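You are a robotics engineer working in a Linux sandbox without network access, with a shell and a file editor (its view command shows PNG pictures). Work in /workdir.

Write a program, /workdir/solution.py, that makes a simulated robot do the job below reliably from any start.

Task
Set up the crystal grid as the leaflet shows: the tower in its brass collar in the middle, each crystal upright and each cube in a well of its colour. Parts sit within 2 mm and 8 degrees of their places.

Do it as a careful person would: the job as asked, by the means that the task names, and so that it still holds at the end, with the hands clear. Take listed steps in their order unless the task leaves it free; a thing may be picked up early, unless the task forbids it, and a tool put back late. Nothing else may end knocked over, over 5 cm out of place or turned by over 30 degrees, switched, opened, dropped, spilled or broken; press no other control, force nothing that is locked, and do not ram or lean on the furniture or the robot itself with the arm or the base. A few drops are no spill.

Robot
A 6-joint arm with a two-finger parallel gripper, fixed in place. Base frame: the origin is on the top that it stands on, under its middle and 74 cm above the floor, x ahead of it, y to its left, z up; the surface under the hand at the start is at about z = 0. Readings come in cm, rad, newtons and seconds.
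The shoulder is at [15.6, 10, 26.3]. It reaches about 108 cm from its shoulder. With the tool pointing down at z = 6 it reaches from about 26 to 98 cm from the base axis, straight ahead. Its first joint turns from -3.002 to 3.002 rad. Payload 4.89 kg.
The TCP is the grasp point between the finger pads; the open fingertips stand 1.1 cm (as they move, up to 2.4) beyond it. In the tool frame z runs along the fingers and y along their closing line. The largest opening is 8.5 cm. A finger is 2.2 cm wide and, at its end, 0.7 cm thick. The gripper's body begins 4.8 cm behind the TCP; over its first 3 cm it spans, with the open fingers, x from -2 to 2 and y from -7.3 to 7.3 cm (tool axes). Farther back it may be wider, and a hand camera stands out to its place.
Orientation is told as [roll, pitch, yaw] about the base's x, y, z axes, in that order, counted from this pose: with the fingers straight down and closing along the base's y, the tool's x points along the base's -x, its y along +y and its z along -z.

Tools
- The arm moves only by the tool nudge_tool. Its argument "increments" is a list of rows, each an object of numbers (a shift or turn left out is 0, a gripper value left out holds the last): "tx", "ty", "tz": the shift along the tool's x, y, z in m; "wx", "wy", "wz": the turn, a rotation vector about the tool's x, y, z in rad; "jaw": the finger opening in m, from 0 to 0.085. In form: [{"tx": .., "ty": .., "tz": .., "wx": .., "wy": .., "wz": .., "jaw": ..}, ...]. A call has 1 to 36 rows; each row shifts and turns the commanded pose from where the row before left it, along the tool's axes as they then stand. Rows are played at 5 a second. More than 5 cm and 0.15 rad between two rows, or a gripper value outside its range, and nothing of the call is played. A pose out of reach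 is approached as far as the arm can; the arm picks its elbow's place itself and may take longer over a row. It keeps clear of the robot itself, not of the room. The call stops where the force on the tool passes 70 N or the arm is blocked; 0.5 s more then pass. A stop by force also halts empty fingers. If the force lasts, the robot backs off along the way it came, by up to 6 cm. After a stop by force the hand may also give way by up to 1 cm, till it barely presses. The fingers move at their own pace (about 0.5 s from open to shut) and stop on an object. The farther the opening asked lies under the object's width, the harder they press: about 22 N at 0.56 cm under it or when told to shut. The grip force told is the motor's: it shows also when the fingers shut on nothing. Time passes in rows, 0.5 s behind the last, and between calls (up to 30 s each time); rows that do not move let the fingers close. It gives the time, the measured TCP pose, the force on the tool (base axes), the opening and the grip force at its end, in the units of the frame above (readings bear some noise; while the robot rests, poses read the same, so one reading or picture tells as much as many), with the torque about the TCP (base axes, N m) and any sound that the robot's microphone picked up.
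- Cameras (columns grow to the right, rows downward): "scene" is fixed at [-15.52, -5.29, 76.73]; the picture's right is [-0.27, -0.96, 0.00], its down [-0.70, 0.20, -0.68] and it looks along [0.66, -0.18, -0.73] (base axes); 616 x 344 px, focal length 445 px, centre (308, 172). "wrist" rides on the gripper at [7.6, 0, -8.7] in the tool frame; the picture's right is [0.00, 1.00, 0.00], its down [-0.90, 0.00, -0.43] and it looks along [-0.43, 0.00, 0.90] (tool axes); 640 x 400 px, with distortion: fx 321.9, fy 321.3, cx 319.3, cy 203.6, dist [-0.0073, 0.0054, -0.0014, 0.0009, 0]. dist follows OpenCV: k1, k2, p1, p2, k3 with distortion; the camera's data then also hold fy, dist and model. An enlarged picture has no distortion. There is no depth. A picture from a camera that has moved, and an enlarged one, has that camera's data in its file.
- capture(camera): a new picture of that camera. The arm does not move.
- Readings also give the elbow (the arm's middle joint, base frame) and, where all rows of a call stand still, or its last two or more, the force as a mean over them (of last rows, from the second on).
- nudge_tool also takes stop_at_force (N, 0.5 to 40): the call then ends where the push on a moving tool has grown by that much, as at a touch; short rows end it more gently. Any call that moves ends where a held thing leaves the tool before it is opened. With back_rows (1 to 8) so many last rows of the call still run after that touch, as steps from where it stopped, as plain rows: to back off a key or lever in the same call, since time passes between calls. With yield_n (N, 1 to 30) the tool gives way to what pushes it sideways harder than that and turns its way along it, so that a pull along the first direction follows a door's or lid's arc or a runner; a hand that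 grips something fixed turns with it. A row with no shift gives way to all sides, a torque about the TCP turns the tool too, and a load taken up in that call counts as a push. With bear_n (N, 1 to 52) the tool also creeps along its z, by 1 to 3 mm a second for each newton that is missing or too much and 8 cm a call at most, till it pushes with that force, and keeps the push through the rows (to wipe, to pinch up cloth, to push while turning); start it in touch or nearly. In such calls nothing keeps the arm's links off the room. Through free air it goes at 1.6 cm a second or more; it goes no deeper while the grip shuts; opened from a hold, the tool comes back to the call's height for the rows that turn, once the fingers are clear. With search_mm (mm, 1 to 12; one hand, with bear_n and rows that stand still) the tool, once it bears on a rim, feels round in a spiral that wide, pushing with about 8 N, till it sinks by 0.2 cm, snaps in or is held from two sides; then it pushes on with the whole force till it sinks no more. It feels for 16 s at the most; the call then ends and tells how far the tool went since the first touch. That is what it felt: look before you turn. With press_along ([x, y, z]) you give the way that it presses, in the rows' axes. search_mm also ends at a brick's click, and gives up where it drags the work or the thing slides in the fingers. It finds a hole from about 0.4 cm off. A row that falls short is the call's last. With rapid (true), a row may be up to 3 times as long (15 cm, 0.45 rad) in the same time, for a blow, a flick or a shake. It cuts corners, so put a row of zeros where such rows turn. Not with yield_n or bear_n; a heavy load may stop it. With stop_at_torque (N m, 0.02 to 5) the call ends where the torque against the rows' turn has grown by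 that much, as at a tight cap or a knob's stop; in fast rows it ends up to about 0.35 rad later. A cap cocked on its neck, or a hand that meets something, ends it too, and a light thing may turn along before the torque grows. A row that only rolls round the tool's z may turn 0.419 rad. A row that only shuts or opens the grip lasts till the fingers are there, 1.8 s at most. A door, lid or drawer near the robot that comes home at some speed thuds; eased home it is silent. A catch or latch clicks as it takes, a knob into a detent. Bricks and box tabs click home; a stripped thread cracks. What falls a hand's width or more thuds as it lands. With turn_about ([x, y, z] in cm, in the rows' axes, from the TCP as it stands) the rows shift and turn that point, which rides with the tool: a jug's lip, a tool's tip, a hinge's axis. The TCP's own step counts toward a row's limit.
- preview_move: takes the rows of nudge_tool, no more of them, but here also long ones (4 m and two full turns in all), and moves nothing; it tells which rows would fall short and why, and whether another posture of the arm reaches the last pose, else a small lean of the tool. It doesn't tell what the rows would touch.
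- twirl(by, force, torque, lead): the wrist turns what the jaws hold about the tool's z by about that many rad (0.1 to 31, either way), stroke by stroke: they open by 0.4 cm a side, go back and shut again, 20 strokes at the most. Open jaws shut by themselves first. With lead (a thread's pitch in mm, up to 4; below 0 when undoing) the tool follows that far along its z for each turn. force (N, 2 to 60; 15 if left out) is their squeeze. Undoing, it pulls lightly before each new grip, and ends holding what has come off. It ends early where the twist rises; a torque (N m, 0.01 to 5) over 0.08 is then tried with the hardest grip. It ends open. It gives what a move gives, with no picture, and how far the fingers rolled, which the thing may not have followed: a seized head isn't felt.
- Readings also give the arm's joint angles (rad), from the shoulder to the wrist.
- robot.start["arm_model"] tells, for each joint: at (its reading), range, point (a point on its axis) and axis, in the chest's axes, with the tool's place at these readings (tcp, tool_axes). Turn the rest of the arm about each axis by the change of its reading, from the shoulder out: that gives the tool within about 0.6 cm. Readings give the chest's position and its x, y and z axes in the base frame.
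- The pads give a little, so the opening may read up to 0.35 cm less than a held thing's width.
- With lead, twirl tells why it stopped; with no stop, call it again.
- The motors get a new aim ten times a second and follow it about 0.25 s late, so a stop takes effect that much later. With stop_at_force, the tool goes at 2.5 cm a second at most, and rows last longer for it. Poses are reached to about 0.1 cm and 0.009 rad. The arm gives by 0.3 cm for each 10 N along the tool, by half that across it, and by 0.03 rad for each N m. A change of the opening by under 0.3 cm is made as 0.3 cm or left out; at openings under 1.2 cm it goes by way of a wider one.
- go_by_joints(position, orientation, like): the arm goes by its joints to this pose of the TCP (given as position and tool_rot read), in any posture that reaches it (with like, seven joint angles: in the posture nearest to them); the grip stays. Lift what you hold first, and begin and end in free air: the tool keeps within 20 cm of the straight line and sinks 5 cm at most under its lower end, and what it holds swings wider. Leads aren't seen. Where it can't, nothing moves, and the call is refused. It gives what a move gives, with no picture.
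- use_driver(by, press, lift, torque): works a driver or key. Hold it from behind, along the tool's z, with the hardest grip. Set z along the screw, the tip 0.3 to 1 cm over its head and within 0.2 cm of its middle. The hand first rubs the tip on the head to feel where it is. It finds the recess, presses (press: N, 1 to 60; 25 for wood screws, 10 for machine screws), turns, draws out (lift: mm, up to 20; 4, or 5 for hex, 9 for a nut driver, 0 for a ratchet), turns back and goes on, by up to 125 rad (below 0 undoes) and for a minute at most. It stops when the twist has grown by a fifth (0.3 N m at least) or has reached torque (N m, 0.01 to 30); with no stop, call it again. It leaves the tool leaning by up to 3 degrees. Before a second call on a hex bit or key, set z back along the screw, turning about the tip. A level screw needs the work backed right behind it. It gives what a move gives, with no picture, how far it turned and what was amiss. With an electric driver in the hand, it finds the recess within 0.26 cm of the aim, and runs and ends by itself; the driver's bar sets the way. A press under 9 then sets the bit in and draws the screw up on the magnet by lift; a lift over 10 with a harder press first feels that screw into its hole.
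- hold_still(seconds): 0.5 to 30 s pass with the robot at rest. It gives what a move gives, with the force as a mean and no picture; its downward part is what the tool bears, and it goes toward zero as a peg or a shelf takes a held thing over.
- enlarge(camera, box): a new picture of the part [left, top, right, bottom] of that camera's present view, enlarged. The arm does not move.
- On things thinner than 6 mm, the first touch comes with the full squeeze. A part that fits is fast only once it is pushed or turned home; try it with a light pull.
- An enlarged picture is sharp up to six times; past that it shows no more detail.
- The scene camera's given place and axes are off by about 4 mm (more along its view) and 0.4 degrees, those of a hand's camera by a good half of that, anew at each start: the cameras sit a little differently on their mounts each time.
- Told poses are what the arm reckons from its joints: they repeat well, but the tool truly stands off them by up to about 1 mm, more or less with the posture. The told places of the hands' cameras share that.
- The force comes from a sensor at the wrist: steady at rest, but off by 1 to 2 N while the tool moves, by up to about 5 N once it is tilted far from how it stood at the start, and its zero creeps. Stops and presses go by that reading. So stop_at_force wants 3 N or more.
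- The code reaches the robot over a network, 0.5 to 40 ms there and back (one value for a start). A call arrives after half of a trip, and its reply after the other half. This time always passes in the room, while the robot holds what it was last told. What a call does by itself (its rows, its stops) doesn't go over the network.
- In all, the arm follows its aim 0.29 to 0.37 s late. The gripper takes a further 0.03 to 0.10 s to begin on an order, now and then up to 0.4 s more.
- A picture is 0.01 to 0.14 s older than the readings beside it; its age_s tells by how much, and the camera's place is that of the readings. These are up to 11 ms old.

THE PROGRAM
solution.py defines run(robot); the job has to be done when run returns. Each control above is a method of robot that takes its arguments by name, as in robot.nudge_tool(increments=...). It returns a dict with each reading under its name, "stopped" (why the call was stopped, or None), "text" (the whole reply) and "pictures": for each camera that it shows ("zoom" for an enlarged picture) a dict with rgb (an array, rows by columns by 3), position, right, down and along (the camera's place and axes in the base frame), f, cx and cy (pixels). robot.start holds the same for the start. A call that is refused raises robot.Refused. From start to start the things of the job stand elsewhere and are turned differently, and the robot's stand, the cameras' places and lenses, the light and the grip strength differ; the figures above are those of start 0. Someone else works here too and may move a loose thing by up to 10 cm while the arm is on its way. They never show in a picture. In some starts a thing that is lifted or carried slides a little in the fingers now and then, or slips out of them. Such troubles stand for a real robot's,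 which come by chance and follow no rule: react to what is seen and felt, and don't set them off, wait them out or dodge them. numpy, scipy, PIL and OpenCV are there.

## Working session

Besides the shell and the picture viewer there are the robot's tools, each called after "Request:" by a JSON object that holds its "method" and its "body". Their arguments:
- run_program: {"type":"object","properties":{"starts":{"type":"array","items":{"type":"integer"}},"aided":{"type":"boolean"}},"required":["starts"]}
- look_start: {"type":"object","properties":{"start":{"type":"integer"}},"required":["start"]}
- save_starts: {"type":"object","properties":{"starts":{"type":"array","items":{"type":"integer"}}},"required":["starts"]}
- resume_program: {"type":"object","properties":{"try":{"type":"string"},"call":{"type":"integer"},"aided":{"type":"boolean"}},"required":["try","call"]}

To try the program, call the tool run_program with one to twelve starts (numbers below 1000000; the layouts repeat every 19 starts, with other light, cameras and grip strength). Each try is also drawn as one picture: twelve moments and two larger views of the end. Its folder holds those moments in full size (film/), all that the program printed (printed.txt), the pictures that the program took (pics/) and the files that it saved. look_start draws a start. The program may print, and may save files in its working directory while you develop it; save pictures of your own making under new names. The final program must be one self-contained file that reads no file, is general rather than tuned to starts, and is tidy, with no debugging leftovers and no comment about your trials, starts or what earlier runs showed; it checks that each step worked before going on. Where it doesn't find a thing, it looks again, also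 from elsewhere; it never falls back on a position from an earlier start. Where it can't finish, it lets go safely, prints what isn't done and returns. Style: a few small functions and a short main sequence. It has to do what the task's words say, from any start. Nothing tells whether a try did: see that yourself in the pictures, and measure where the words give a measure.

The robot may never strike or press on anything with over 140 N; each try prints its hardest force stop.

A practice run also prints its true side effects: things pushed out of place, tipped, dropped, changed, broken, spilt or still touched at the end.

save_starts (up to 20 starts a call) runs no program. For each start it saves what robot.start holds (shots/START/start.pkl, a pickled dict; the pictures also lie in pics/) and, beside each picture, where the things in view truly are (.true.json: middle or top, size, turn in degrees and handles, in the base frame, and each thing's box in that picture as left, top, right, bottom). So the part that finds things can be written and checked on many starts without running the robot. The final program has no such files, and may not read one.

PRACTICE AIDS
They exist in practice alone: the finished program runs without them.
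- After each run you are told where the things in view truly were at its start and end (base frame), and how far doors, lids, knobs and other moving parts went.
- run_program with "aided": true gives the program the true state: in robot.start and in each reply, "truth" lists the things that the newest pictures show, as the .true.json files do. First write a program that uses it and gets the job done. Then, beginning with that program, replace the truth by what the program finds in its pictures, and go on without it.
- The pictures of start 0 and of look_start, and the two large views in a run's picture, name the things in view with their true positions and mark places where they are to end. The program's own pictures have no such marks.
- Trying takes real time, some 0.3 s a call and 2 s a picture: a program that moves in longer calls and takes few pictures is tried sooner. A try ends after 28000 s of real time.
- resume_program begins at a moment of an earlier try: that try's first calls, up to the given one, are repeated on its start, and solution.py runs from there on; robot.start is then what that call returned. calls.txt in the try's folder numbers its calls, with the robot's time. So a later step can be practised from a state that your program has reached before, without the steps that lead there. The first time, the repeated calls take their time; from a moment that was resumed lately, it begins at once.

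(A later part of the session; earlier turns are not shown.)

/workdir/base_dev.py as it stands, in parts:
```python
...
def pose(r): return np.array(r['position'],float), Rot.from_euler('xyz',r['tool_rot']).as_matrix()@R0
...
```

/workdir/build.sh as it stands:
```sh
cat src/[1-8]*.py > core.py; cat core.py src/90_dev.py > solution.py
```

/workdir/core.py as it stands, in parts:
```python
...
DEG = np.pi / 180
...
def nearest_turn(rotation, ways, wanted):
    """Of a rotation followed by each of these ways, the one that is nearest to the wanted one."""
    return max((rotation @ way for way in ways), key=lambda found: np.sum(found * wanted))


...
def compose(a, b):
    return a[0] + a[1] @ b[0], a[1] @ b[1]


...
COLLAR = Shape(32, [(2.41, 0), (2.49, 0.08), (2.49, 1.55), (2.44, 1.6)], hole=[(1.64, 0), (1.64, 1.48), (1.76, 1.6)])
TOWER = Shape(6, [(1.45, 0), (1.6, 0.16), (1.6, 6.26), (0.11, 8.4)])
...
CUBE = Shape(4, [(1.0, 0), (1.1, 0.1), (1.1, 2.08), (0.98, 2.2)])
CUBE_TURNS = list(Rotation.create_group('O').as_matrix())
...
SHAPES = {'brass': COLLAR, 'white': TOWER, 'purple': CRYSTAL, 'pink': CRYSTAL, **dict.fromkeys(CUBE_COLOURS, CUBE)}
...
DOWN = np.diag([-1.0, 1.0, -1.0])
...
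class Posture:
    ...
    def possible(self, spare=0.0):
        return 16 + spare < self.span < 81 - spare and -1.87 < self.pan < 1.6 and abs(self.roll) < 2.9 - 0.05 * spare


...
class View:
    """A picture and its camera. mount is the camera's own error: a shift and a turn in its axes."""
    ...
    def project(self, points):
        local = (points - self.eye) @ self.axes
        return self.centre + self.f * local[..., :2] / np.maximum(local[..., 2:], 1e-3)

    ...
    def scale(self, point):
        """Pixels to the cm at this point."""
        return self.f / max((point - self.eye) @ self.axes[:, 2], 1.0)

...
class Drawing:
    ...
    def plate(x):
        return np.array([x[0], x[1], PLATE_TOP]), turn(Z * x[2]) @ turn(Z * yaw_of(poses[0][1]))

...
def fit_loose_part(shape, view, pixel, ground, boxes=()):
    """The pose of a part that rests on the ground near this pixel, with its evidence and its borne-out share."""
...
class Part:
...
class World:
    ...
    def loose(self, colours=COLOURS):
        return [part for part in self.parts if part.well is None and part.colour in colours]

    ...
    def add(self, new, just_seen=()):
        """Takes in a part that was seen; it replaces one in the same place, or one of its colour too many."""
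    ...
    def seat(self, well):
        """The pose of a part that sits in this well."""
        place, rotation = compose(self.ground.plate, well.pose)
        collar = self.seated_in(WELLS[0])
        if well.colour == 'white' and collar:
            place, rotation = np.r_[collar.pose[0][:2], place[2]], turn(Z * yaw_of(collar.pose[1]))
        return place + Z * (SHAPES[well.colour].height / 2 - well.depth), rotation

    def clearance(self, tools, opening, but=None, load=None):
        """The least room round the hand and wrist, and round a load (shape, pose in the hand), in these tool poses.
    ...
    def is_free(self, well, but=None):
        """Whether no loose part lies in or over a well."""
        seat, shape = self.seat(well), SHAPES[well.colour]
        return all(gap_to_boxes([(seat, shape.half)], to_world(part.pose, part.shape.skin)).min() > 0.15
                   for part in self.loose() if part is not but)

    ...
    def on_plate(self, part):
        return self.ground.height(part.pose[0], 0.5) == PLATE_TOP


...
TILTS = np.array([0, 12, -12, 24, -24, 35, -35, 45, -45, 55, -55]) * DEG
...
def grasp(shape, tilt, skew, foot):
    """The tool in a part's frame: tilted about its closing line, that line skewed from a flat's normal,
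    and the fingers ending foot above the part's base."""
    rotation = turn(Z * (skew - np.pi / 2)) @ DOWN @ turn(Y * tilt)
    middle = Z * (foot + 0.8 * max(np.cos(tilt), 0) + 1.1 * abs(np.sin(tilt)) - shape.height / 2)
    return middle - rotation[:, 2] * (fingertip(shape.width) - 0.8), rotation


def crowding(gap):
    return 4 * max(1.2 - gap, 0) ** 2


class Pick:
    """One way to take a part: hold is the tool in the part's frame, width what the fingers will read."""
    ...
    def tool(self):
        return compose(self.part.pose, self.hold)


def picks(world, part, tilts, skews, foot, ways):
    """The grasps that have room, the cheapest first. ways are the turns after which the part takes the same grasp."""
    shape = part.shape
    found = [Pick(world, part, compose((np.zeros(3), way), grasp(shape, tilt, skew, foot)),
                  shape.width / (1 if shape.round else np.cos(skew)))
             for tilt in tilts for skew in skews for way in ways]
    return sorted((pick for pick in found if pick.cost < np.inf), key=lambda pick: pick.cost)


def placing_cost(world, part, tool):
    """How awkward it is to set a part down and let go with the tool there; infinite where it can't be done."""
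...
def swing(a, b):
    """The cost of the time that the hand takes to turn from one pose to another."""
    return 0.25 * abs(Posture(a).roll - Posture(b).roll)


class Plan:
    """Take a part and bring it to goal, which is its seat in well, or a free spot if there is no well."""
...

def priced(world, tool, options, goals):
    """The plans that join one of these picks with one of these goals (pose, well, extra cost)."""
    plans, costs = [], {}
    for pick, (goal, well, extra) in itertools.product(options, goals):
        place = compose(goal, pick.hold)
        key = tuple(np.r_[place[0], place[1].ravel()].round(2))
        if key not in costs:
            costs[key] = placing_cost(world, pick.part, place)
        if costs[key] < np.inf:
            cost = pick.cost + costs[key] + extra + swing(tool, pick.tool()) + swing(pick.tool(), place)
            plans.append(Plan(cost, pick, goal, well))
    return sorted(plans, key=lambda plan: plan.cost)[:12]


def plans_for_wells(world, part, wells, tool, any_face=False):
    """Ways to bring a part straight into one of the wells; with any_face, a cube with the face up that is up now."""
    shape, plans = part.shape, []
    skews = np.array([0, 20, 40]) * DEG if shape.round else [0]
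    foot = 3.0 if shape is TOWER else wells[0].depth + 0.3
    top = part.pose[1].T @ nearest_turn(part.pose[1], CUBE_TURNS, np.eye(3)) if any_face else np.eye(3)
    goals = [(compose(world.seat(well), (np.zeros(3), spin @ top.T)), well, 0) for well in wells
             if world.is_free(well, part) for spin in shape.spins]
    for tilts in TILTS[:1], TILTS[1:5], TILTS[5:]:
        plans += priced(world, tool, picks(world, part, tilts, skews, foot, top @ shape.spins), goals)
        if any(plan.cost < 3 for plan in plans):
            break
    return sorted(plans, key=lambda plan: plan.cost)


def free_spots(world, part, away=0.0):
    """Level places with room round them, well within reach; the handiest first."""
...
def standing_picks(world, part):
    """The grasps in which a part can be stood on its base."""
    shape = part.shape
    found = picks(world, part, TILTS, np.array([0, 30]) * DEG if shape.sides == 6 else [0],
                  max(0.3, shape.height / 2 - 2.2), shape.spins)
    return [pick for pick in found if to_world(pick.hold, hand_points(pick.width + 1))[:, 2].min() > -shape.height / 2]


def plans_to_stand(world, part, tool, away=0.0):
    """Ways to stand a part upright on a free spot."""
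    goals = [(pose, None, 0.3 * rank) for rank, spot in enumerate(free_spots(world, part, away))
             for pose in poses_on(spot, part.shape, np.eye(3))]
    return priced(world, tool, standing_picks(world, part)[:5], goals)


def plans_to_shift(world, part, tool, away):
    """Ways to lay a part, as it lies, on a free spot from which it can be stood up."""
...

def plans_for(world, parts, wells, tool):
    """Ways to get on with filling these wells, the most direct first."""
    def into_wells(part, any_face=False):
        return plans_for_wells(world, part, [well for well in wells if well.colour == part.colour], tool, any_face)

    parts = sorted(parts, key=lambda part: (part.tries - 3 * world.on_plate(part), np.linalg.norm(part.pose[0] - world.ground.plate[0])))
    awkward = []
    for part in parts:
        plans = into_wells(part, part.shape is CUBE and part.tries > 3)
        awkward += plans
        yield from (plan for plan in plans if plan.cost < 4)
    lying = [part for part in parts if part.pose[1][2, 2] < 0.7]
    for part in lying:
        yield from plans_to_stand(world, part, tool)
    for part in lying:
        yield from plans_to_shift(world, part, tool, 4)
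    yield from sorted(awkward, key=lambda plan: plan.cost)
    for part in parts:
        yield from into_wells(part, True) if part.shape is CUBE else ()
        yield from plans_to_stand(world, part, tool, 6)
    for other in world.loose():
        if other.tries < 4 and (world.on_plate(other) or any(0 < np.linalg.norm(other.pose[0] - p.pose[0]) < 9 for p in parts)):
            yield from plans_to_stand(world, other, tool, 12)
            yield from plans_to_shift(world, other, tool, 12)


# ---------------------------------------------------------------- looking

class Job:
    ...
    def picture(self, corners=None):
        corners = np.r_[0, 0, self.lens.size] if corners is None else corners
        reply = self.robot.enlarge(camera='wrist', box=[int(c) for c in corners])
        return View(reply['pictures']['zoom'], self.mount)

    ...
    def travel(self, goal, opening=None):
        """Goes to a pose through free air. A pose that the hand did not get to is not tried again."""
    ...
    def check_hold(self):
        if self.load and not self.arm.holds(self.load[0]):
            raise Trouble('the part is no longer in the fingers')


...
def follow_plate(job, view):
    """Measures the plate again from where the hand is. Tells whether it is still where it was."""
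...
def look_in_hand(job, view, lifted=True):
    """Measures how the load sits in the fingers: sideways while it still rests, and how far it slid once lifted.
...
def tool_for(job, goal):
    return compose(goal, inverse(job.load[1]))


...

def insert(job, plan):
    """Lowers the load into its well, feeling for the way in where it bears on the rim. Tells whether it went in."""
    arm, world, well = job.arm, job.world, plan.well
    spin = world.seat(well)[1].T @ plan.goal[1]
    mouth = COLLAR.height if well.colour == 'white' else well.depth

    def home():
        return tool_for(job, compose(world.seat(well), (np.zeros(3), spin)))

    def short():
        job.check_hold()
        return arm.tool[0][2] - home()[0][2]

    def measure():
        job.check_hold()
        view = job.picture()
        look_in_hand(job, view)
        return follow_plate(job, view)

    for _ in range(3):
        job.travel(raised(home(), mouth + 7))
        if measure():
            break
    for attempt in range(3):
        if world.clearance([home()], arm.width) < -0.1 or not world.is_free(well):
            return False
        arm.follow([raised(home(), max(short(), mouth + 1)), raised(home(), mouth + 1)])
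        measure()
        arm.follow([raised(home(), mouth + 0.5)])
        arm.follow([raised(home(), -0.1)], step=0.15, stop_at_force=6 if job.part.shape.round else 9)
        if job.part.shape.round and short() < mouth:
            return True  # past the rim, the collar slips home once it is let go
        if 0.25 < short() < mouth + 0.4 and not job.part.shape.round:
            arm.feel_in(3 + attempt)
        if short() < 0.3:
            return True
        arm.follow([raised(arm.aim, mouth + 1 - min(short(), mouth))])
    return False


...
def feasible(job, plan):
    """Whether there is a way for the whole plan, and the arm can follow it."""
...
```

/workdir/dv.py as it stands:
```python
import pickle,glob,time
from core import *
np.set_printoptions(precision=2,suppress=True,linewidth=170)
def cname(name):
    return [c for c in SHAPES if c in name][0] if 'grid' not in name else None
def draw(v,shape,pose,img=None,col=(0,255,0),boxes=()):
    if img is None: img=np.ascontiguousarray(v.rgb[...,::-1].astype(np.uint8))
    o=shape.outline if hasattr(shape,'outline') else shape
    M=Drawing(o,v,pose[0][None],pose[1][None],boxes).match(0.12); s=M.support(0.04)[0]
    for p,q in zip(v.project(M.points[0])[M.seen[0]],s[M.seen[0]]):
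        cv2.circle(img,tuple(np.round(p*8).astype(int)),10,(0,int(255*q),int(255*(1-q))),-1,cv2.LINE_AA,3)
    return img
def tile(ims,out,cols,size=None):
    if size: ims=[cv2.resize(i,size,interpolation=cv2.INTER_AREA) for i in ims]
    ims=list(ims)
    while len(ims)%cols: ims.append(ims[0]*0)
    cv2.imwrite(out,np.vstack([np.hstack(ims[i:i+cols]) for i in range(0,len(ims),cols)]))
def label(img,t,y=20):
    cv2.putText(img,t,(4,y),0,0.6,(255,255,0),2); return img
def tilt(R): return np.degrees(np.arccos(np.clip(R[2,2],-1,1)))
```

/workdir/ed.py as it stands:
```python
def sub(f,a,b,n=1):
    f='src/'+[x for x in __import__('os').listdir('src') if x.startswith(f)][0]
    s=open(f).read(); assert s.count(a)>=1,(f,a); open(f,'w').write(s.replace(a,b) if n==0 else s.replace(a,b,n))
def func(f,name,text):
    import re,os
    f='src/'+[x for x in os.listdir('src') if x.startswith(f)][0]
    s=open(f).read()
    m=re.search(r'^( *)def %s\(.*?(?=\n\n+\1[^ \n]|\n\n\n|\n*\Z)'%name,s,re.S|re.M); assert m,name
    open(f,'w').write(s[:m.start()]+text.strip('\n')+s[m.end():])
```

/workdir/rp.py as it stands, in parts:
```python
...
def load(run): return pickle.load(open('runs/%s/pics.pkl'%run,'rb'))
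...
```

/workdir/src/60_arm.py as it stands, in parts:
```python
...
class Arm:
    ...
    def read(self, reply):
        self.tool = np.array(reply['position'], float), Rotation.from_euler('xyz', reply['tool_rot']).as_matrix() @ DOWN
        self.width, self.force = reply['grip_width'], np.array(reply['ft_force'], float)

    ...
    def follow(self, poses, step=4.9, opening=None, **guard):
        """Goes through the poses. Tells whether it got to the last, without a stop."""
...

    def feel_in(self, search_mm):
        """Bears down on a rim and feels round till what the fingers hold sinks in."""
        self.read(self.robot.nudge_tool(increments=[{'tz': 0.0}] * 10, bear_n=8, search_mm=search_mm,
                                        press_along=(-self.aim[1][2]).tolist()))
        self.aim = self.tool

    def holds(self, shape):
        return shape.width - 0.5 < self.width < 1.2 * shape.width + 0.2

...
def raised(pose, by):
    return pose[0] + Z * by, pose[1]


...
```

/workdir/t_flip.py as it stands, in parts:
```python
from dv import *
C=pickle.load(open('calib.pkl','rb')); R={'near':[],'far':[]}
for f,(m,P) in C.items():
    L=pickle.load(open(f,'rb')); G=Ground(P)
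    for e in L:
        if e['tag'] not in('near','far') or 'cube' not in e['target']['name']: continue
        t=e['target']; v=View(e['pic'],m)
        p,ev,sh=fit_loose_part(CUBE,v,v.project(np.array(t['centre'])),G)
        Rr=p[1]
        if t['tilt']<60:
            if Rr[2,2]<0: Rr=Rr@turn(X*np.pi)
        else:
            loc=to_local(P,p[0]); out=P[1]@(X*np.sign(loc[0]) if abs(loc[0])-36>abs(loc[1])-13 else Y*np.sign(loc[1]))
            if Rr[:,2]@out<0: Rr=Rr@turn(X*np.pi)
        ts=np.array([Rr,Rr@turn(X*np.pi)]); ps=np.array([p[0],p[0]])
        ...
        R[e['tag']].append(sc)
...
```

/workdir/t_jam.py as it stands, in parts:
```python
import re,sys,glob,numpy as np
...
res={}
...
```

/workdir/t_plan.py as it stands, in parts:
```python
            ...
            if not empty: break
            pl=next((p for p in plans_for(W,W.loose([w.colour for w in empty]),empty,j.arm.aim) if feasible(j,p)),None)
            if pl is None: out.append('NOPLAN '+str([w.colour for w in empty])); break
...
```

```bash
cd /workdir && python - <<'EOF'
from ed import *
sub('15',"-1.87 < self.pan","-1.82 < self.pan")
func('70','priced','''
def priced(world, tool, options, goals):
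    """The cheapest few plans that join each of these picks with one of these goals (pose, well, extra cost)."""
    plans, costs = [], {}
    for pick in options:
        found = []
        for goal, well, extra in goals:
            place = compose(goal, pick.hold)
            key = tuple(np.r_[place[0], place[1].ravel()].round(2))
            if key not in costs:
                costs[key] = placing_cost(world, pick.part, place)
            if costs[key] < np.inf:
                cost = pick.cost + costs[key] + extra + swing(tool, pick.tool()) + swing(pick.tool(), place)
                found.append(Plan(cost, pick, goal, well))
        plans += cheapest(found)[:4]
    return cheapest(plans)[:20]
''')
sub('70','''def crowding(gap):''','''def cheapest(options):
    return sorted((option for option in options if option.cost < np.inf), key=lambda option: option.cost)


def crowding(gap):''')
func('70','picks','''
def picks(world, part, tilts, skews, foot, ways):
    """The grasps that have room, the cheapest first. ways are the turns after which the part takes the same grasp."""
    shape = part.shape
    return cheapest(Pick(world, part, compose((np.zeros(3), way), grasp(shape, tilt, skew, foot)),
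                         shape.width / (1 if shape.round else np.cos(skew)))
                    for tilt in tilts for skew in skews for way in ways)
''')
func('70','plans_for_wells','''
def plans_for_wells(world, part, wells, tool, tilts, any_face):
    """Ways to bring a part straight into a well of its colour; with any_face, a cube with the face up that is up now."""
    shape, wells = part.shape, [well for well in wells if well.colour == part.colour]
    skews = np.array([0, 20, 40]) * DEG if shape.round else [0]
    foot = 3.0 if shape is TOWER else wells[0].depth + 0.3
    top = part.pose[1].T @ nearest_turn(part.pose[1], CUBE_TURNS, np.eye(3)) if any_face else np.eye(3)
    goals = [(compose(world.seat(well), (np.zeros(3), spin @ top.T)), well, 0) for well in wells
             if world.is_free(well, part) for spin in shape.spins]
    return priced(world, tool, picks(world, part, tilts, skews, foot, top @ shape.spins), goals)
''')
func('70','plans_for','''
def plans_for(world, parts, wells, tool):
    """Ways to get on with filling these wells, the most direct first."""
    middle = world.ground.plate[0]
    parts = sorted(parts, key=lambda part: (part.tries - 3 * world.on_plate(part), np.linalg.norm(part.pose[0] - middle)))
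    awkward = []
    for part in parts:
        plans = []
        for tilts, limit in (TILTS[:1], 3), (TILTS[1:5], 3), (TILTS[5:], 4):
            plans = cheapest(plans + plans_for_wells(world, part, wells, tool, tilts, part.shape is CUBE and part.tries > 4))
            yield from (plan for plan in plans if plan.cost < limit)
            plans = [plan for plan in plans if plan.cost >= limit]
        awkward += plans
    lying = [part for part in parts if part.pose[1][2, 2] < 0.7]
    for part in lying:
        yield from plans_to_stand(world, part, tool)
    for part in lying:
        yield from plans_to_shift(world, part, tool, 4)
    yield from cheapest(awkward)
    for part in parts:
        yield from plans_for_wells(world, part, wells, tool, TILTS, True) if part.shape is CUBE else ()
        yield from plans_to_stand(world, part, tool, 6)
    for other in world.loose():
        if other.tries < 4 and (world.on_plate(other) or any(0 < np.linalg.norm(other.pose[0] - p.pose[0]) < 9 for p in parts)):
            yield from plans_to_stand(world, other, tool, 12)
            yield from plans_to_shift(world, other, tool, 12)
''')
func('80','insert','''
def insert(job, plan):
    """Lowers the load into its well. Tells whether it is past the rim, from where it slips home once let go."""
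    arm, world, well = job.arm, job.world, plan.well
    spin = world.seat(well)[1].T @ plan.goal[1]
    mouth = COLLAR.height if well.colour == 'white' else well.depth

    def home():
        return tool_for(job, compose(world.seat(well), (np.zeros(3), spin)))

    def measure():
        job.check_hold()
        view = job.picture()
        look_in_hand(job, view)
        return follow_plate(job, view)

    for _ in range(3):
        job.travel(raised(home(), mouth + 7))
        if measure():
            break
    for _ in range(3):
        if world.clearance([home()], arm.width) < -0.1 or not world.is_free(well):
            return False
        arm.follow([raised(home(), max(arm.aim[0][2] - home()[0][2], mouth + 1)), raised(home(), mouth + 1)])
        measure()
        arm.follow([raised(home(), mouth + 0.5)])
        arm.follow([raised(home(), -0.1)], step=0.15, stop_at_force=7)
        job.check_hold()
        if arm.tool[0][2] - home()[0][2] < mouth - 0.08:
            return True
        arm.follow([raised(arm.aim, 1)])
    return False
''')
s=open('src/60_arm.py').read(); a=s.index('    def feel_in'); b=s.index('    def holds'); open('src/60_arm.py','w').write(s[:a]+s[b:])
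s=open('src/90_dev.py').read()
s='\n'.join(l for l in s.split('\n') if 'feel_in' not in l); open('src/90_dev.py','w').write(s)
EOF
sed -i "s/(9|6)/(9|6|7)/" t_jam.py; sh build.sh; time python t_plan.py; python t_flip.py
```

```text
start11 2s ['purple SPOT 4.9 t35/55', 'green 2.6 t11/24', 'red SPOT 4.0 t12/12', 'red SPOT 5.1 t35/55']
start2 3s ['white SPOT 1.9 t0/0', 'white SPOT 4.1 t55/35', 'red SPOT 4.2 t12/12', 'red SPOT 6.3 t35/55']
start6 3s ['purple 2.9 t12/12', 'pink 2.8 t12/12', 'teal 2.9 t24/24', 'orange SPOT 2.8 t0/0', 'orange SPOT 4.7 t35/55', 'blue SPOT 2.5 t0/0', 'blue SPOT 5.0 t35/55', 'yellow SPOT 2.4 t0/0', 'yellow SPOT 4.5 t45/45']
start0 1s []
start1 2s ['pink SPOT 4.6 t20/20', 'pink SPOT 4.8 t35/55']
start10 2s ['pink SPOT 2.1 t0/0', 'pink SPOT 5.5 t35/55']
start12 1s ['blue SPOT 2.6 t23/35']
start14 2s ['purple SPOT 2.6 t0/0', 'purple SPOT 5.4 t35/55']
start17 4s ['red SPOT 3.8 t12/12', 'red SPOT 2.4 t0/0', 'red SPOT 2.1 t0/0', 'red SPOT 5.1 t45/45', 'green SPOT 2.6 t0/0', 'green SPOT 5.2 t35/55']
start4 1s []
start5 2s ['purple SPOT 4.7 t55/35', 'pink SPOT 4.5 t20/20', 'pink SPOT 4.8 t35/55', 'teal 3.3 t20/35']
start8 1s ['purple SPOT 4.6 t55/35']
start11 far green stone cube 28 [4.28 3.37 1.99] 
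start11 near green stone cube 28 [7.21 5.34 2.95] 
start11 far red stone cube 90 [-1.51 -1.22 -0.69] 0.89
start11 near red stone cube 90 [ 0.14  0.01 -0.09] 0.89
start2 far red stone cube 90 [0.27 0.2  0.06] 0.98
start2 near red stone cube 90 [-1.3  -0.92 -0.58] 0.98
start6 far yellow stone cube 90 [-1.62 -1.11 -0.48] 0.96
start6 far orange stone cube 90 [-3.1  -2.75 -2.07] 0.99
start6 near yellow stone cube 90 [0.47 0.41 0.25] 0.96
start6 near orange stone cube 90 [-2.89 -1.63 -0.48] 0.99
start6 far blue stone cube 90 [-4.35 -3.4  -2.26] 0.88
start6 near blue stone cube 90 [-3.91 -3.1  -2.03] 0.88
start0 far orange stone cube 30 [1.44 1.23 0.85] 
start0 near orange stone cube 30 [2.45 2.1  1.42] 
start12 far blue stone cube 24 [6.68 4.97 2.98] 
start12 near blue stone cube 24 [8.5  5.95 3.36] 
start17 far green stone cube 90 [-3.24 -2.73 -1.98] 0.94
start17 near green stone cube 90 [-3.56 -3.39 -2.45] 0.94
start17 far red stone cube 90 [-1.15 -1.   -0.7 ] 0.87
start17 near red stone cube 90 [-3.01 -2.63 -1.99] 0.87
start5 far teal stone cube 45 [3.   2.58 1.78] 
start5 near teal stone cube 45 [3.56 2.96 1.96] 
near [5.59 4.09 2.38] [3.08 2.27 1.39] [5 5 6] 72
far [5.2  3.71 2.08] [3.12 2.29 1.37] [6 6 6] 72
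real	0m39.934s
user	0m41.467s
sys	0m0.148s
```

```bash
cd /workdir && cat > t_one.py <<'EOF'
from dv import *
import sys
C=pickle.load(open('calib.pkl','rb'))
f=[k for k in C if 'start17' in k][0]; m,P=C[f]
L=pickle.load(open(f,'rb')); W=World(P)
for e in L:
    if e['tag']=='near':
        t=e['target']; c=cname(t['name']); v=View(e['pic'],m); W.add(Part(c,fit_loose_part(SHAPES[c],v,v.project(np.array(t['centre'])),W.ground)[0]))
red=[p for p in W.parts if p.colour=='red'][0]
W.parts=[red]+[p for p in W.parts if p.colour=='green']
tool=(P[0]+Z*20,DOWN)
class FA:
    width=3.2; aim=tool
    def can_follow(s,p): return True
class J: world=W; arm=FA()
for k in range(3):
    print(red.pose[0], red.pose[1][:,2])
    sp=standing_picks(W,red); print('picks',[(round(p.cost,1),p.tool()[1][:,2].round(2)) for p in sp[:6]]); print('spots',free_spots(W,red,0))
    pl=plans_to_stand(W,red,tool); print('stand',[(round(p.cost,1),feasible(J,p)) for p in pl])
    red.pose=plans_to_shift(W,red,tool,4)[0].goal
EOF
python t_one.py; python - <<'EOF'
import sys; sys.path.insert(0,'/workdir')
import os; os.chdir('/workdir')
from dv import *
C=pickle.load(open('calib.pkl','rb')); ims=[]
for f,(m,P) in C.items():
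    L=pickle.load(open(f,'rb'))
    for e in L:
        if e['tag']=='near' and 'cube' in e['target']['name'] and e['target']['tilt']>60:
            v=View(e['pic'],m); c=v.project(np.array(e['target']['centre'])).astype(int); r=int(2*v.scale(np.array(e['target']['centre'])))
            im=np.pad(v.rgb[...,::-1],((r,r),(r,r),(0,0)))[c[1]:c[1]+2*r,c[0]:c[0]+2*r]; ims.append((np.clip(im/im.max(),0,1)**0.7*255).astype(np.uint8))
tile(ims,'view/a.png',4,(360,360))
EOF
```

```text
[  9.89 -35.75   1.11] [-0.87  0.49 -0.  ]
picks []
spots [array([ 16.47, -35.99,   0.9 ]), array([ 20.47, -41.99,   0.9 ]), array([ 22.47, -31.99,   0.9 ]), array([ 26.47, -37.99,   0.9 ])]
stand []
[ 16.47 -35.99   2.  ] [ 0.86  0.51 -0.  ]
picks [(np.float64(1.9), array([-0.49, -0.29, -0.82])), (np.float64(2.4), array([-0.61, -0.36, -0.71])), (np.float64(4.0), array([-0.7 , -0.42, -0.57]))]
spots [array([ 16.47, -35.99,   0.9 ]), array([ 22.47, -39.99,   0.9 ]), array([ 22.47, -31.99,   0.9 ]), array([ 28.47, -35.99,   0.9 ])]
stand [(np.float64(5.2), True), (np.float64(5.3), True), (np.float64(5.4), True), (np.float64(5.4), True), (np.float64(5.5), True), (np.float64(5.7), True), (np.float64(5.7), True), (np.float64(5.8), True), (np.float64(6.3), True), (np.float64(6.4), True), (np.float64(6.6), True), (np.float64(6.6), True)]
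[ 16.47 -39.99   2.  ] [0.86 0.51 0.  ]
picks [(np.float64(1.9), array([-0.49, -0.29, -0.82])), (np.float64(2.4), array([-0.61, -0.36, -0.71])), (np.float64(2.9), array([-0.7 , -0.42, -0.57]))]
spots [array([ 16.47, -39.99,   0.9 ]), array([ 22.47, -35.99,   0.9 ]), array([ 26.47, -41.99,   0.9 ]), array([ 26.47, -29.99,   0.9 ])]
stand [(np.float64(5.2), True), (np.float64(5.2), True), (np.float64(5.2), True), (np.float64(5.4), True), (np.float64(5.4), True), (np.float64(5.4), True), (np.float64(5.4), True), (np.float64(5.4), True), (np.float64(5.4), True), (np.float64(5.6), True), (np.float64(5.6), True), (np.float64(5.6), True)]
```

View /workdir/view/a.png

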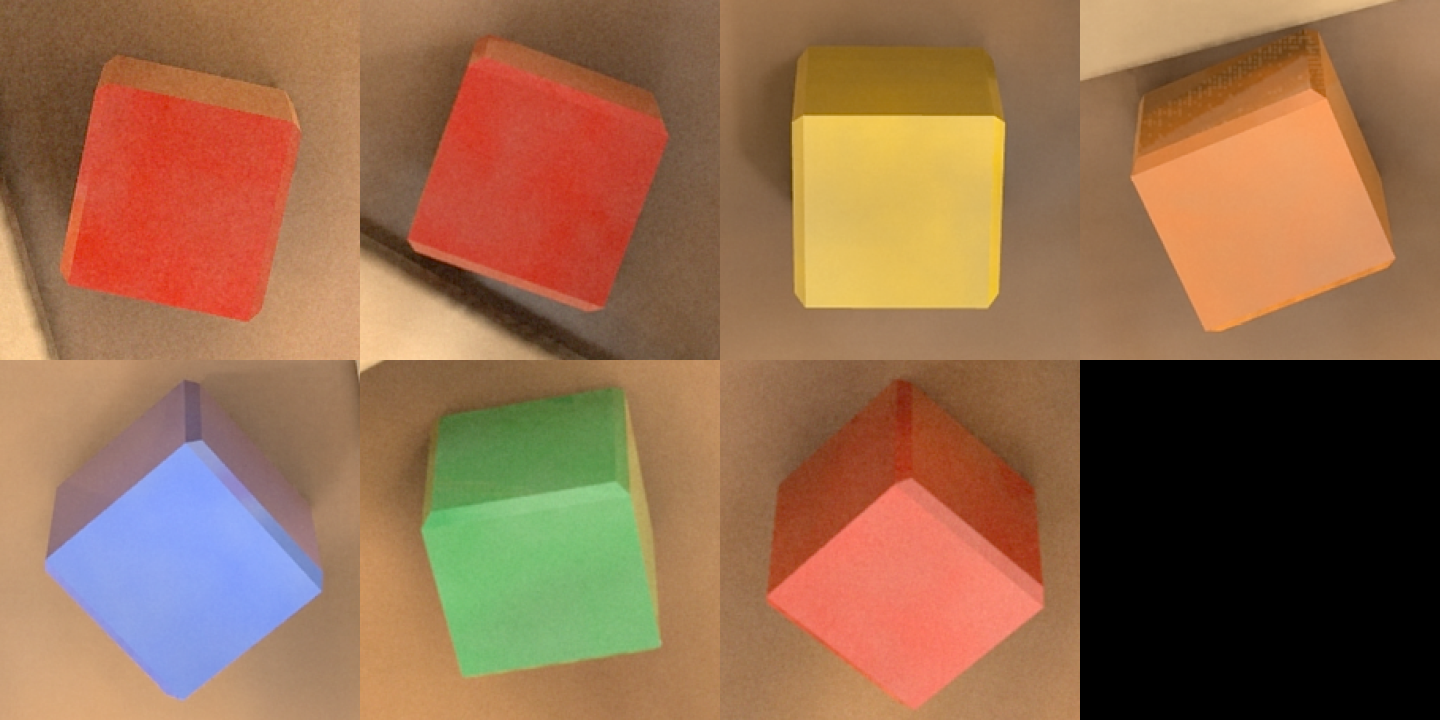

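```bash
cd /workdir && ls && wc -l src/*.py && cat src/10_kit.py src/15_hand.py src/20_view.py
```

```text
6
base_dev.py
build.sh
calib.pkl
collect1.py
core.py
dv.py
ed.py
meas1.py
mont.py
ov_stand.py
pics
poses.pkl
rp.py
runs
seat.pkl
shots
solution.py
src
src_bak1
start0
t_col.py
t_det.py
t_dims.py
t_end.py
t_fit.py
t_flip.py
t_hand.py
t_hand2.py
t_ins.py
t_jam.py
t_mount.py
t_one.py
t_plan.py
t_plate.py
t_prof.py
t_ring.py
t_room.py
t_seat.py
tab.py
v1.py
v2.py
v3.py
view
  145 src/10_kit.py
   73 src/15_hand.py
  130 src/20_view.py
   82 src/30_plate.py
  247 src/40_parts.py
  165 src/50_world.py
   75 src/60_arm.py
  193 src/70_plan.py
  454 src/80_job.py
   70 src/90_dev.py
 1634 total
"""Sets up the crystal grid: collar and tower, then the crystals, then the cubes.

Lengths are in cm. A pose is a pair (position, rotation matrix).
"""
import functools
import itertools

import cv2
import numpy as np
from scipy.optimize import least_squares
from scipy.spatial import cKDTree
from scipy.spatial.transform import Rotation

X, Y, Z = np.eye(3)
DEG = np.pi / 180


def turn(vector):
    return Rotation.from_rotvec(vector).as_matrix()


def angle_between(a, b):
    return Rotation.from_matrix(a.T @ b).magnitude()


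def nearest_turn(rotation, ways, wanted):
    """Of a rotation followed by each of these ways, the one that is nearest to the wanted one."""
    return max((rotation @ way for way in ways), key=lambda found: np.sum(found * wanted))


def unit(v):
    return v / (np.linalg.norm(v, axis=-1, keepdims=True) + 1e-9)


def heading(angle):
    return np.array([np.cos(angle), np.sin(angle), 0.0])


def compose(a, b):
    return a[0] + a[1] @ b[0], a[1] @ b[1]


def inverse(pose):
    return -pose[1].T @ pose[0], pose[1].T


def to_world(pose, points):
    return pose[0] + points @ pose[1].T


def to_local(pose, points):
    return (points - pose[0]) @ pose[1]


# ---------------------------------------------------------------- the kit

def polygon(sides, apothem, z):
    """Corners of a regular polygon that has a flat facing +x."""
    angles = (np.arange(sides) - 0.5) * 2 * np.pi / sides
    return np.array([heading(a) * apothem / np.cos(np.pi / sides) + z * Z for a in angles])


def prism_edges(sides, profile, rounded=False, inward=False):
    """Edges (start, end, face normal, face normal, is sharp) of a profile [(apothem, z), ...] swept round z."""
    rings = [polygon(sides, *level) for level in profile]
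    sign = -1 if inward else 1
    slopes = [(0, -1), *[(sign * (b[1] - a[1]), sign * (a[0] - b[0])) for a, b in zip(profile, profile[1:])], (0, 1)]
    normal = [[unit(heading(k * 2 * np.pi / sides) * out + Z * up) for k in range(sides)] for out, up in slopes]
    edges = []
    for i, k in itertools.product(range(len(rings)), range(sides)):
        edges.append((rings[i][k], rings[i][(k + 1) % sides], normal[i][k], normal[i + 1][k], True))
        if i:
            edges.append((rings[i - 1][k], rings[i][k], normal[i][k], normal[i][k - 1], not rounded))
    return edges


class Outline:
    """Points spread along a thing's edges, to be matched with a picture."""

    def __init__(self, edges, spacing):
        rows = []
        for a, b, left, right, sharp in edges:
            length = np.linalg.norm(b - a)
            count = round(length / spacing + 0.2)
            rows += [(a + (b - a) * (i + 0.5) / count, unit(b - a), left, right, sharp, length / count)
                     for i in range(count)]
        self.points, self.along, self.left, self.right, self.sharp, self.length = map(np.array, zip(*rows))


class Shape:
    """A turned or faceted solid. Its frame lies in the middle of its height, z up, with a flat facing +x."""

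    def __init__(self, sides, profile, hole=None):
        self.height = profile[-1][1]
        self.width = 2 * max(apothem for apothem, _ in profile)
        self.profile = [(apothem, z - self.height / 2) for apothem, z in profile]
        self.sides, self.round = (6 if hole else sides), bool(hole)
        edges = prism_edges(sides, self.profile, rounded=self.round)
        if hole:
            edges += prism_edges(6, [(apothem, z - self.height / 2) for apothem, z in hole], inward=True)
        self.outline = Outline(edges, spacing=self.width / 8)
        self.corners = np.vstack([polygon(sides, *level) for level in self.profile])
        self.radius = np.linalg.norm(self.corners, axis=1).max()
        self.half = np.array([self.width, self.width, self.height]) / 2
        apothems, heights = np.transpose(self.profile)
        levels = np.linspace(heights[0], heights[-1], round(self.height / 0.55) + 1)
        rims = [polygon(min(sides, 12), np.interp(z, heights, apothems), z) for z in levels]
        self.spins = [turn(Z * k * 2 * np.pi / self.sides) for k in range(self.sides)]
        self.skin = np.vstack(rims + [(rim + np.roll(rim, 1, 0)) / 2 for rim in rims] + [levels[[0, -1], None] * Z])


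COLLAR = Shape(32, [(2.41, 0), (2.49, 0.08), (2.49, 1.55), (2.44, 1.6)], hole=[(1.64, 0), (1.64, 1.48), (1.76, 1.6)])
TOWER = Shape(6, [(1.45, 0), (1.6, 0.16), (1.6, 6.26), (0.11, 8.4)])
CRYSTAL = Shape(6, [(0.9, 0), (1.0, 0.1), (1.0, 3.6), (0.07, 4.9)])
CUBE = Shape(4, [(1.0, 0), (1.1, 0.1), (1.1, 2.08), (0.98, 2.2)])
CUBE_TURNS = list(Rotation.create_group('O').as_matrix())
CUBE_COLOURS = ('red', 'orange', 'yellow', 'green', 'teal', 'blue')
SHAPES = {'brass': COLLAR, 'white': TOWER, 'purple': CRYSTAL, 'pink': CRYSTAL, **dict.fromkeys(CUBE_COLOURS, CUBE)}

# The plate's frame lies in the middle of its top, with +y toward the leaflet. ROOM is the free space over the table.
ROOM = np.array([-60.0, -120.0]), np.array([62.0, 34.5])
PLATE_TOP, PLATE_RADIUS, BOARD_TOP, BOARD_HALF = 2.7, 12.4, 0.9, np.array([36.0, 13.0])


class Well:
    def __init__(self, colour, radius, bearing, depth, ring=None):
        self.colour, self.depth, self.ring = colour, depth, ring
        self.pose = heading(bearing) * radius, turn(Z * bearing)


WELLS = [Well('brass', 0, 0, 0.6, (32, 2.68, 3.153)), Well('white', 0, 0, 0.6)]
WELLS += [Well(('purple', 'pink')[k % 2], 6.0, k * 60 * DEG, 0.9, (6, 1.175, 1.64)) for k in range(6)]
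WELLS += [Well(colour, 9.9, (30 + k * 60) * DEG, 0.7, (4, 1.277, 1.743)) for k, colour in enumerate(CUBE_COLOURS)]
STOCK = {colour: sum(well.colour == colour for well in WELLS) for colour in SHAPES}
RINGED = [well for well in WELLS if well.ring]


def ring(well, share):
    """Corners of a line in a well's coloured ring: share 0 is its inner border, 1 its outer."""
    sides, inner, outer = well.ring
    return to_world(well.pose, polygon(sides, inner + share * (outer - inner), 0))


RINGS = Outline([(a, b, Z, Z, True) for well in RINGED for share in (0, 1)
                 for a, b in zip(ring(well, share), np.roll(ring(well, share), 1, axis=0))], spacing=0.5)


# ---------------------------------------------------------------- the robot's build

DOWN = np.diag([-1.0, 1.0, -1.0])
SHOULDER = np.array([6.0, 0.0, 26.3])
CAMERA, CAMERA_AXIS = np.array([7.6, 0.0, -8.7]), unit(np.array([-0.43, 0.0, 0.9]))


def box(x, y, z, frame=(np.zeros(3), np.eye(3))):
    """A box (pose, half sizes) from its extents in a frame."""
    low, high = np.sort([x, y, z], axis=1).T
    return (to_world(frame, (low + high) / 2), frame[1]), (high - low) / 2


def gap_to_boxes(boxes, points):
    """How far each point stays from the nearest box; below zero inside one."""
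    gap = np.full(points.shape[:-1], np.inf)
    for pose, half in boxes:
        outside = np.abs(to_local(pose, points)) - half
        gap = np.minimum(gap, np.linalg.norm(np.maximum(outside, 0), axis=-1) + np.minimum(outside.max(-1), 0))
    return gap


STAND = [box((-11, 15), (-22, 13), (6.5, 10)), box((-9, 0), (-19.5, -10.5), (10, 120)), box((-3, 15), (-9, 9), (10, 34))]


def fingertip(opening):
    """How far the fingertips stand beyond the TCP."""
    return -3.3 + np.sqrt(5.7 ** 2 - (opening / 2 - 0.6) ** 2)


def hand_boxes(opening, tool=(np.zeros(3), np.eye(3))):
    """The fingers, then the gripper's body and the camera."""
    inner, tip = opening / 2, fingertip(opening)
    finger = [(1.1, 0.7, tip - 3.75, tip), (0.9, 1.35, tip - 3.75, tip - 0.65), (1.4, 1.6, tip - 5, tip - 3.5),
              (1.8, 3.2, tip - 6.2, tip - 4.1), (1.8, 4.3, -7, -4.8)]
    boxes = [box((-x, x), (side * inner, side * (inner + y)), z, tool) for x, y, *z in finger for side in (1, -1)]
    return boxes + [box((-2, 2), (-6, 6), (-9.2, -4.8), tool), box((-3.8, 3.8), (-3.8, 3.8), (-18, -8.3), tool),
                    box((-5.4, -3), (-2, 2), (-12, -7.6), tool), box((3.7, 9.7), (-1.3, 1.3), (-12, -8), tool)]


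@functools.lru_cache(64)
def hand_points(opening):
    """Points on the corners and edges of the hand, in the tool frame."""
    spots = np.array([s for s in itertools.product((-1, 0, 1), repeat=3) if np.count_nonzero(s) > 1])
    return np.vstack([pose[0] + spots * half for pose, half in hand_boxes(opening)])


def are_tips(points):
    return points[:, 2] > points[:, 2].max() - 2


class Posture:
    """The arm, elbow up, for a tool pose."""

    def __init__(self, tool):
        wrist = tool[0] - 24.2 * tool[1][:, 2]
        x, y, _ = wrist - SHOULDER
        self.pan = np.arctan2(y, x) - np.arcsin(min(13.4 / np.hypot(x, y), 1))
        ahead, side = heading(self.pan), heading(self.pan + np.pi / 2)
        link = unit(np.cross(tool[1][:, 2], side))
        self.roll = np.arctan2(link @ tool[1][:, 1], -link @ tool[1][:, 0])
        joint = wrist - 10 * link
        out, up = (joint - SHOULDER) @ ahead, joint[2] - SHOULDER[2]
        self.span = np.hypot(out, up)
        lift = np.arctan2(up, out) + np.arccos(np.clip((self.span ** 2 + 42.5 ** 2 - 39.2 ** 2) / (85 * self.span), -1, 1))
        elbow = SHOULDER + 42.5 * (np.cos(lift) * ahead + np.sin(lift) * Z)
        forearm_end = joint - 13.4 * side
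        self.joints = np.array([wrist, joint, forearm_end, (2 * forearm_end + elbow) / 3])

    def possible(self, spare=0.0):
        return 16 + spare < self.span < 81 - spare and -1.82 < self.pan < 1.6 and abs(self.roll) < 2.9 - 0.05 * spare


# ---------------------------------------------------------------- pictures

class View:
    """A picture and its camera. mount is the camera's own error: a shift and a turn in its axes."""

    def __init__(self, picture, mount=np.zeros(6)):
        self.rgb = np.asarray(picture['rgb'], np.float32)
        self.f, self.centre = picture['f'], np.array([picture['cx'], picture['cy']])
        self.size = np.array(self.rgb.shape[1::-1])
        axes = Rotation.from_matrix(np.column_stack([picture[k] for k in ('right', 'down', 'along')])).as_matrix()
        self.told = np.array(picture['position'], float), axes
        self.blurred = {}
        self.set_mount(mount)

    def set_mount(self, mount):
        self.eye, self.axes = compose(self.told, (mount[:3], turn(mount[3:])))

    def project(self, points):
        local = (points - self.eye) @ self.axes
        return self.centre + self.f * local[..., :2] / np.maximum(local[..., 2:], 1e-3)

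    def shows(self, points, margin=3):
        pixels = self.project(points)
        return np.all((pixels > margin) & (pixels < self.size - margin), axis=-1)

    def at_height(self, pixels, z):
        """Where the rays through these pixels come down to height z."""
        flat = (pixels - self.centre) / self.f
        rays = flat @ self.axes[:, :2].T + self.axes[:, 2]
        return self.eye + rays * (z - self.eye[2]) / np.minimum(rays[..., 2:], -1e-3)

    def scale(self, point):
        """Pixels to the cm at this point."""
        return self.f / max((point - self.eye) @ self.axes[:, 2], 1.0)

    def colours(self, points, blur=0.7):
        """The picture's colours at these points, smoothed by about blur pixels."""
        level = max(round(2 * np.log2(blur)), -1)
        if level not in self.blurred:
            self.blurred[level] = cv2.GaussianBlur(self.rgb, (0, 0), 2 ** (level / 2))
        pixels = self.project(points).astype(np.float32).reshape(-1, 2)
        sheet = np.resize(pixels, (len(pixels) // 1000 + 1, 1000, 2))
        found = cv2.remap(self.blurred[level], sheet, None, cv2.INTER_LINEAR, borderMode=cv2.BORDER_REPLICATE)
        return found.reshape(-1, 3)[:len(pixels)].reshape(points.shape)


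def tint(rgb):
    """A colour without its brightness: its redness and blueness over its green, on a log scale."""
    logs = np.log(np.asarray(rgb, np.float32) + 6)
    return logs[..., ::2] - logs[..., 1:2]


def behind(boxes, eye, points):
    """Which points a box (pose, half sizes) hides from the eye."""
    hidden = np.zeros(points.shape[:-1], bool)
    for pose, half in boxes:
        start = to_local(pose, eye)
        way = to_local(pose, points) - start + 1e-9
        first, second = (-half - start) / way, (half - start) / way
        enter, leave = np.minimum(first, second).max(-1), np.maximum(first, second).min(-1)
        hidden |= (enter < leave) & (enter > 0) & (enter < 1)
    return hidden


def contrast(change, brightness):
    """The size of a change of colour against the brightness there; a change of hue counts extra."""
    change = change / (brightness + 15)
    grey = change.mean(-1, keepdims=True)
    return np.sqrt(grey[..., 0] ** 2 + 2 * np.sum((change - grey) ** 2, -1))


class Drawing:
    """An outline as a view would show it, in each of several poses."""

    def __init__(self, outline, view, places, turns, boxes=()):
        back = turns.transpose(0, 2, 1)
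        self.view, self.points = view, places[:, None] + outline.points @ back
        sight = unit(view.eye - self.points)
        facing = [np.sum((normals @ back) * sight, -1) > 0.02 for normals in (outline.left, outline.right)]
        across = np.cross(outline.along @ back, sight)
        self.rim = facing[0] != facing[1]
        self.seen = (self.rim | facing[0] & outline.sharp) & view.shows(self.points)
        self.seen &= ~behind(boxes, view.eye, self.points)
        self.length = outline.length * np.linalg.norm(across, axis=-1) * self.seen
        self.across = unit(across)

    def match(self, reach):
        """Looks across the outline for the nearest clear edge within reach (cm); sets offset and strength."""
        self.offset, self.strength = np.zeros((2,) + self.seen.shape)
        if not self.seen.any():
            return self
        step, steps = reach / 4, np.arange(-5, 6)
        line = self.points[self.seen][:, None] + self.across[self.seen][:, None] * (steps * step)[:, None]
        colours = self.view.colours(line, 0.6 * step * self.view.scale(self.points[0, 0]))
        slope = contrast(colours[:, 2:] - colours[:, :-2], colours.mean((1, 2), keepdims=True))
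        low, top, high = slope[:, :-2], slope[:, 1:-1], slope[:, 2:]
        peak = (top >= low) & (top > high)
        merit = peak * top / (top + 0.1) * np.exp(-(steps[2:-2] / 4) ** 2)
        best = np.arange(len(line)), merit.argmax(1)
        low, top, high = low[best], top[best], high[best]
        fraction = np.clip((high - low) / (2 * np.maximum(2 * top - low - high, 1e-6)), -0.5, 0.5)
        self.offset[self.seen] = (best[1] - 3 + fraction) * step
        self.strength[self.seen] = peak[best] * top ** 2 / (top ** 2 + 0.04 ** 2)
        return self

    def support(self, tolerance):
        """From 0 to 1 for each point: how clearly the picture has an edge just there."""
        return self.strength * np.exp(-0.5 * (self.offset / tolerance) ** 2)


def fit_outline(outline, view, places, turns, reaches, slack=(5, 5, 5, 2, 2, 2), axes=np.eye(3), boxes=()):
    """Slides poses till the outline lies on the pictures' edges.

    slack is how far each may be off to begin with, in shift and turn along the given axes."""
    frame = np.kron(np.eye(2), axes)
    prior = frame @ np.diag(1 / np.square(slack)) @ frame.T
    first_places, first_turns = places, turns
    for reach in reaches:
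        moved = np.hstack([places - first_places,
                           Rotation.from_matrix(turns @ first_turns.transpose(0, 2, 1)).as_rotvec()])
        drawing = Drawing(outline, view, places, turns, boxes).match(reach)
        weight = drawing.support(0.6 * reach) * drawing.length * (0.5 + 0.5 * drawing.rim) / (0.5 * reach) ** 2
        effect = np.concatenate([drawing.across, np.cross(drawing.points - places[:, None], drawing.across)], -1)
        weighted = (effect * weight[..., None]).transpose(0, 2, 1)
        normal = weighted @ effect + prior + np.eye(6) * 0.02 / reach ** 2
        step = np.linalg.solve(normal, weighted @ drawing.offset[..., None] - (moved @ prior)[..., None])[..., 0]
        places, turns = places + step[:, :3], turn(step[:, 3:]) @ turns
    return places, turns
```

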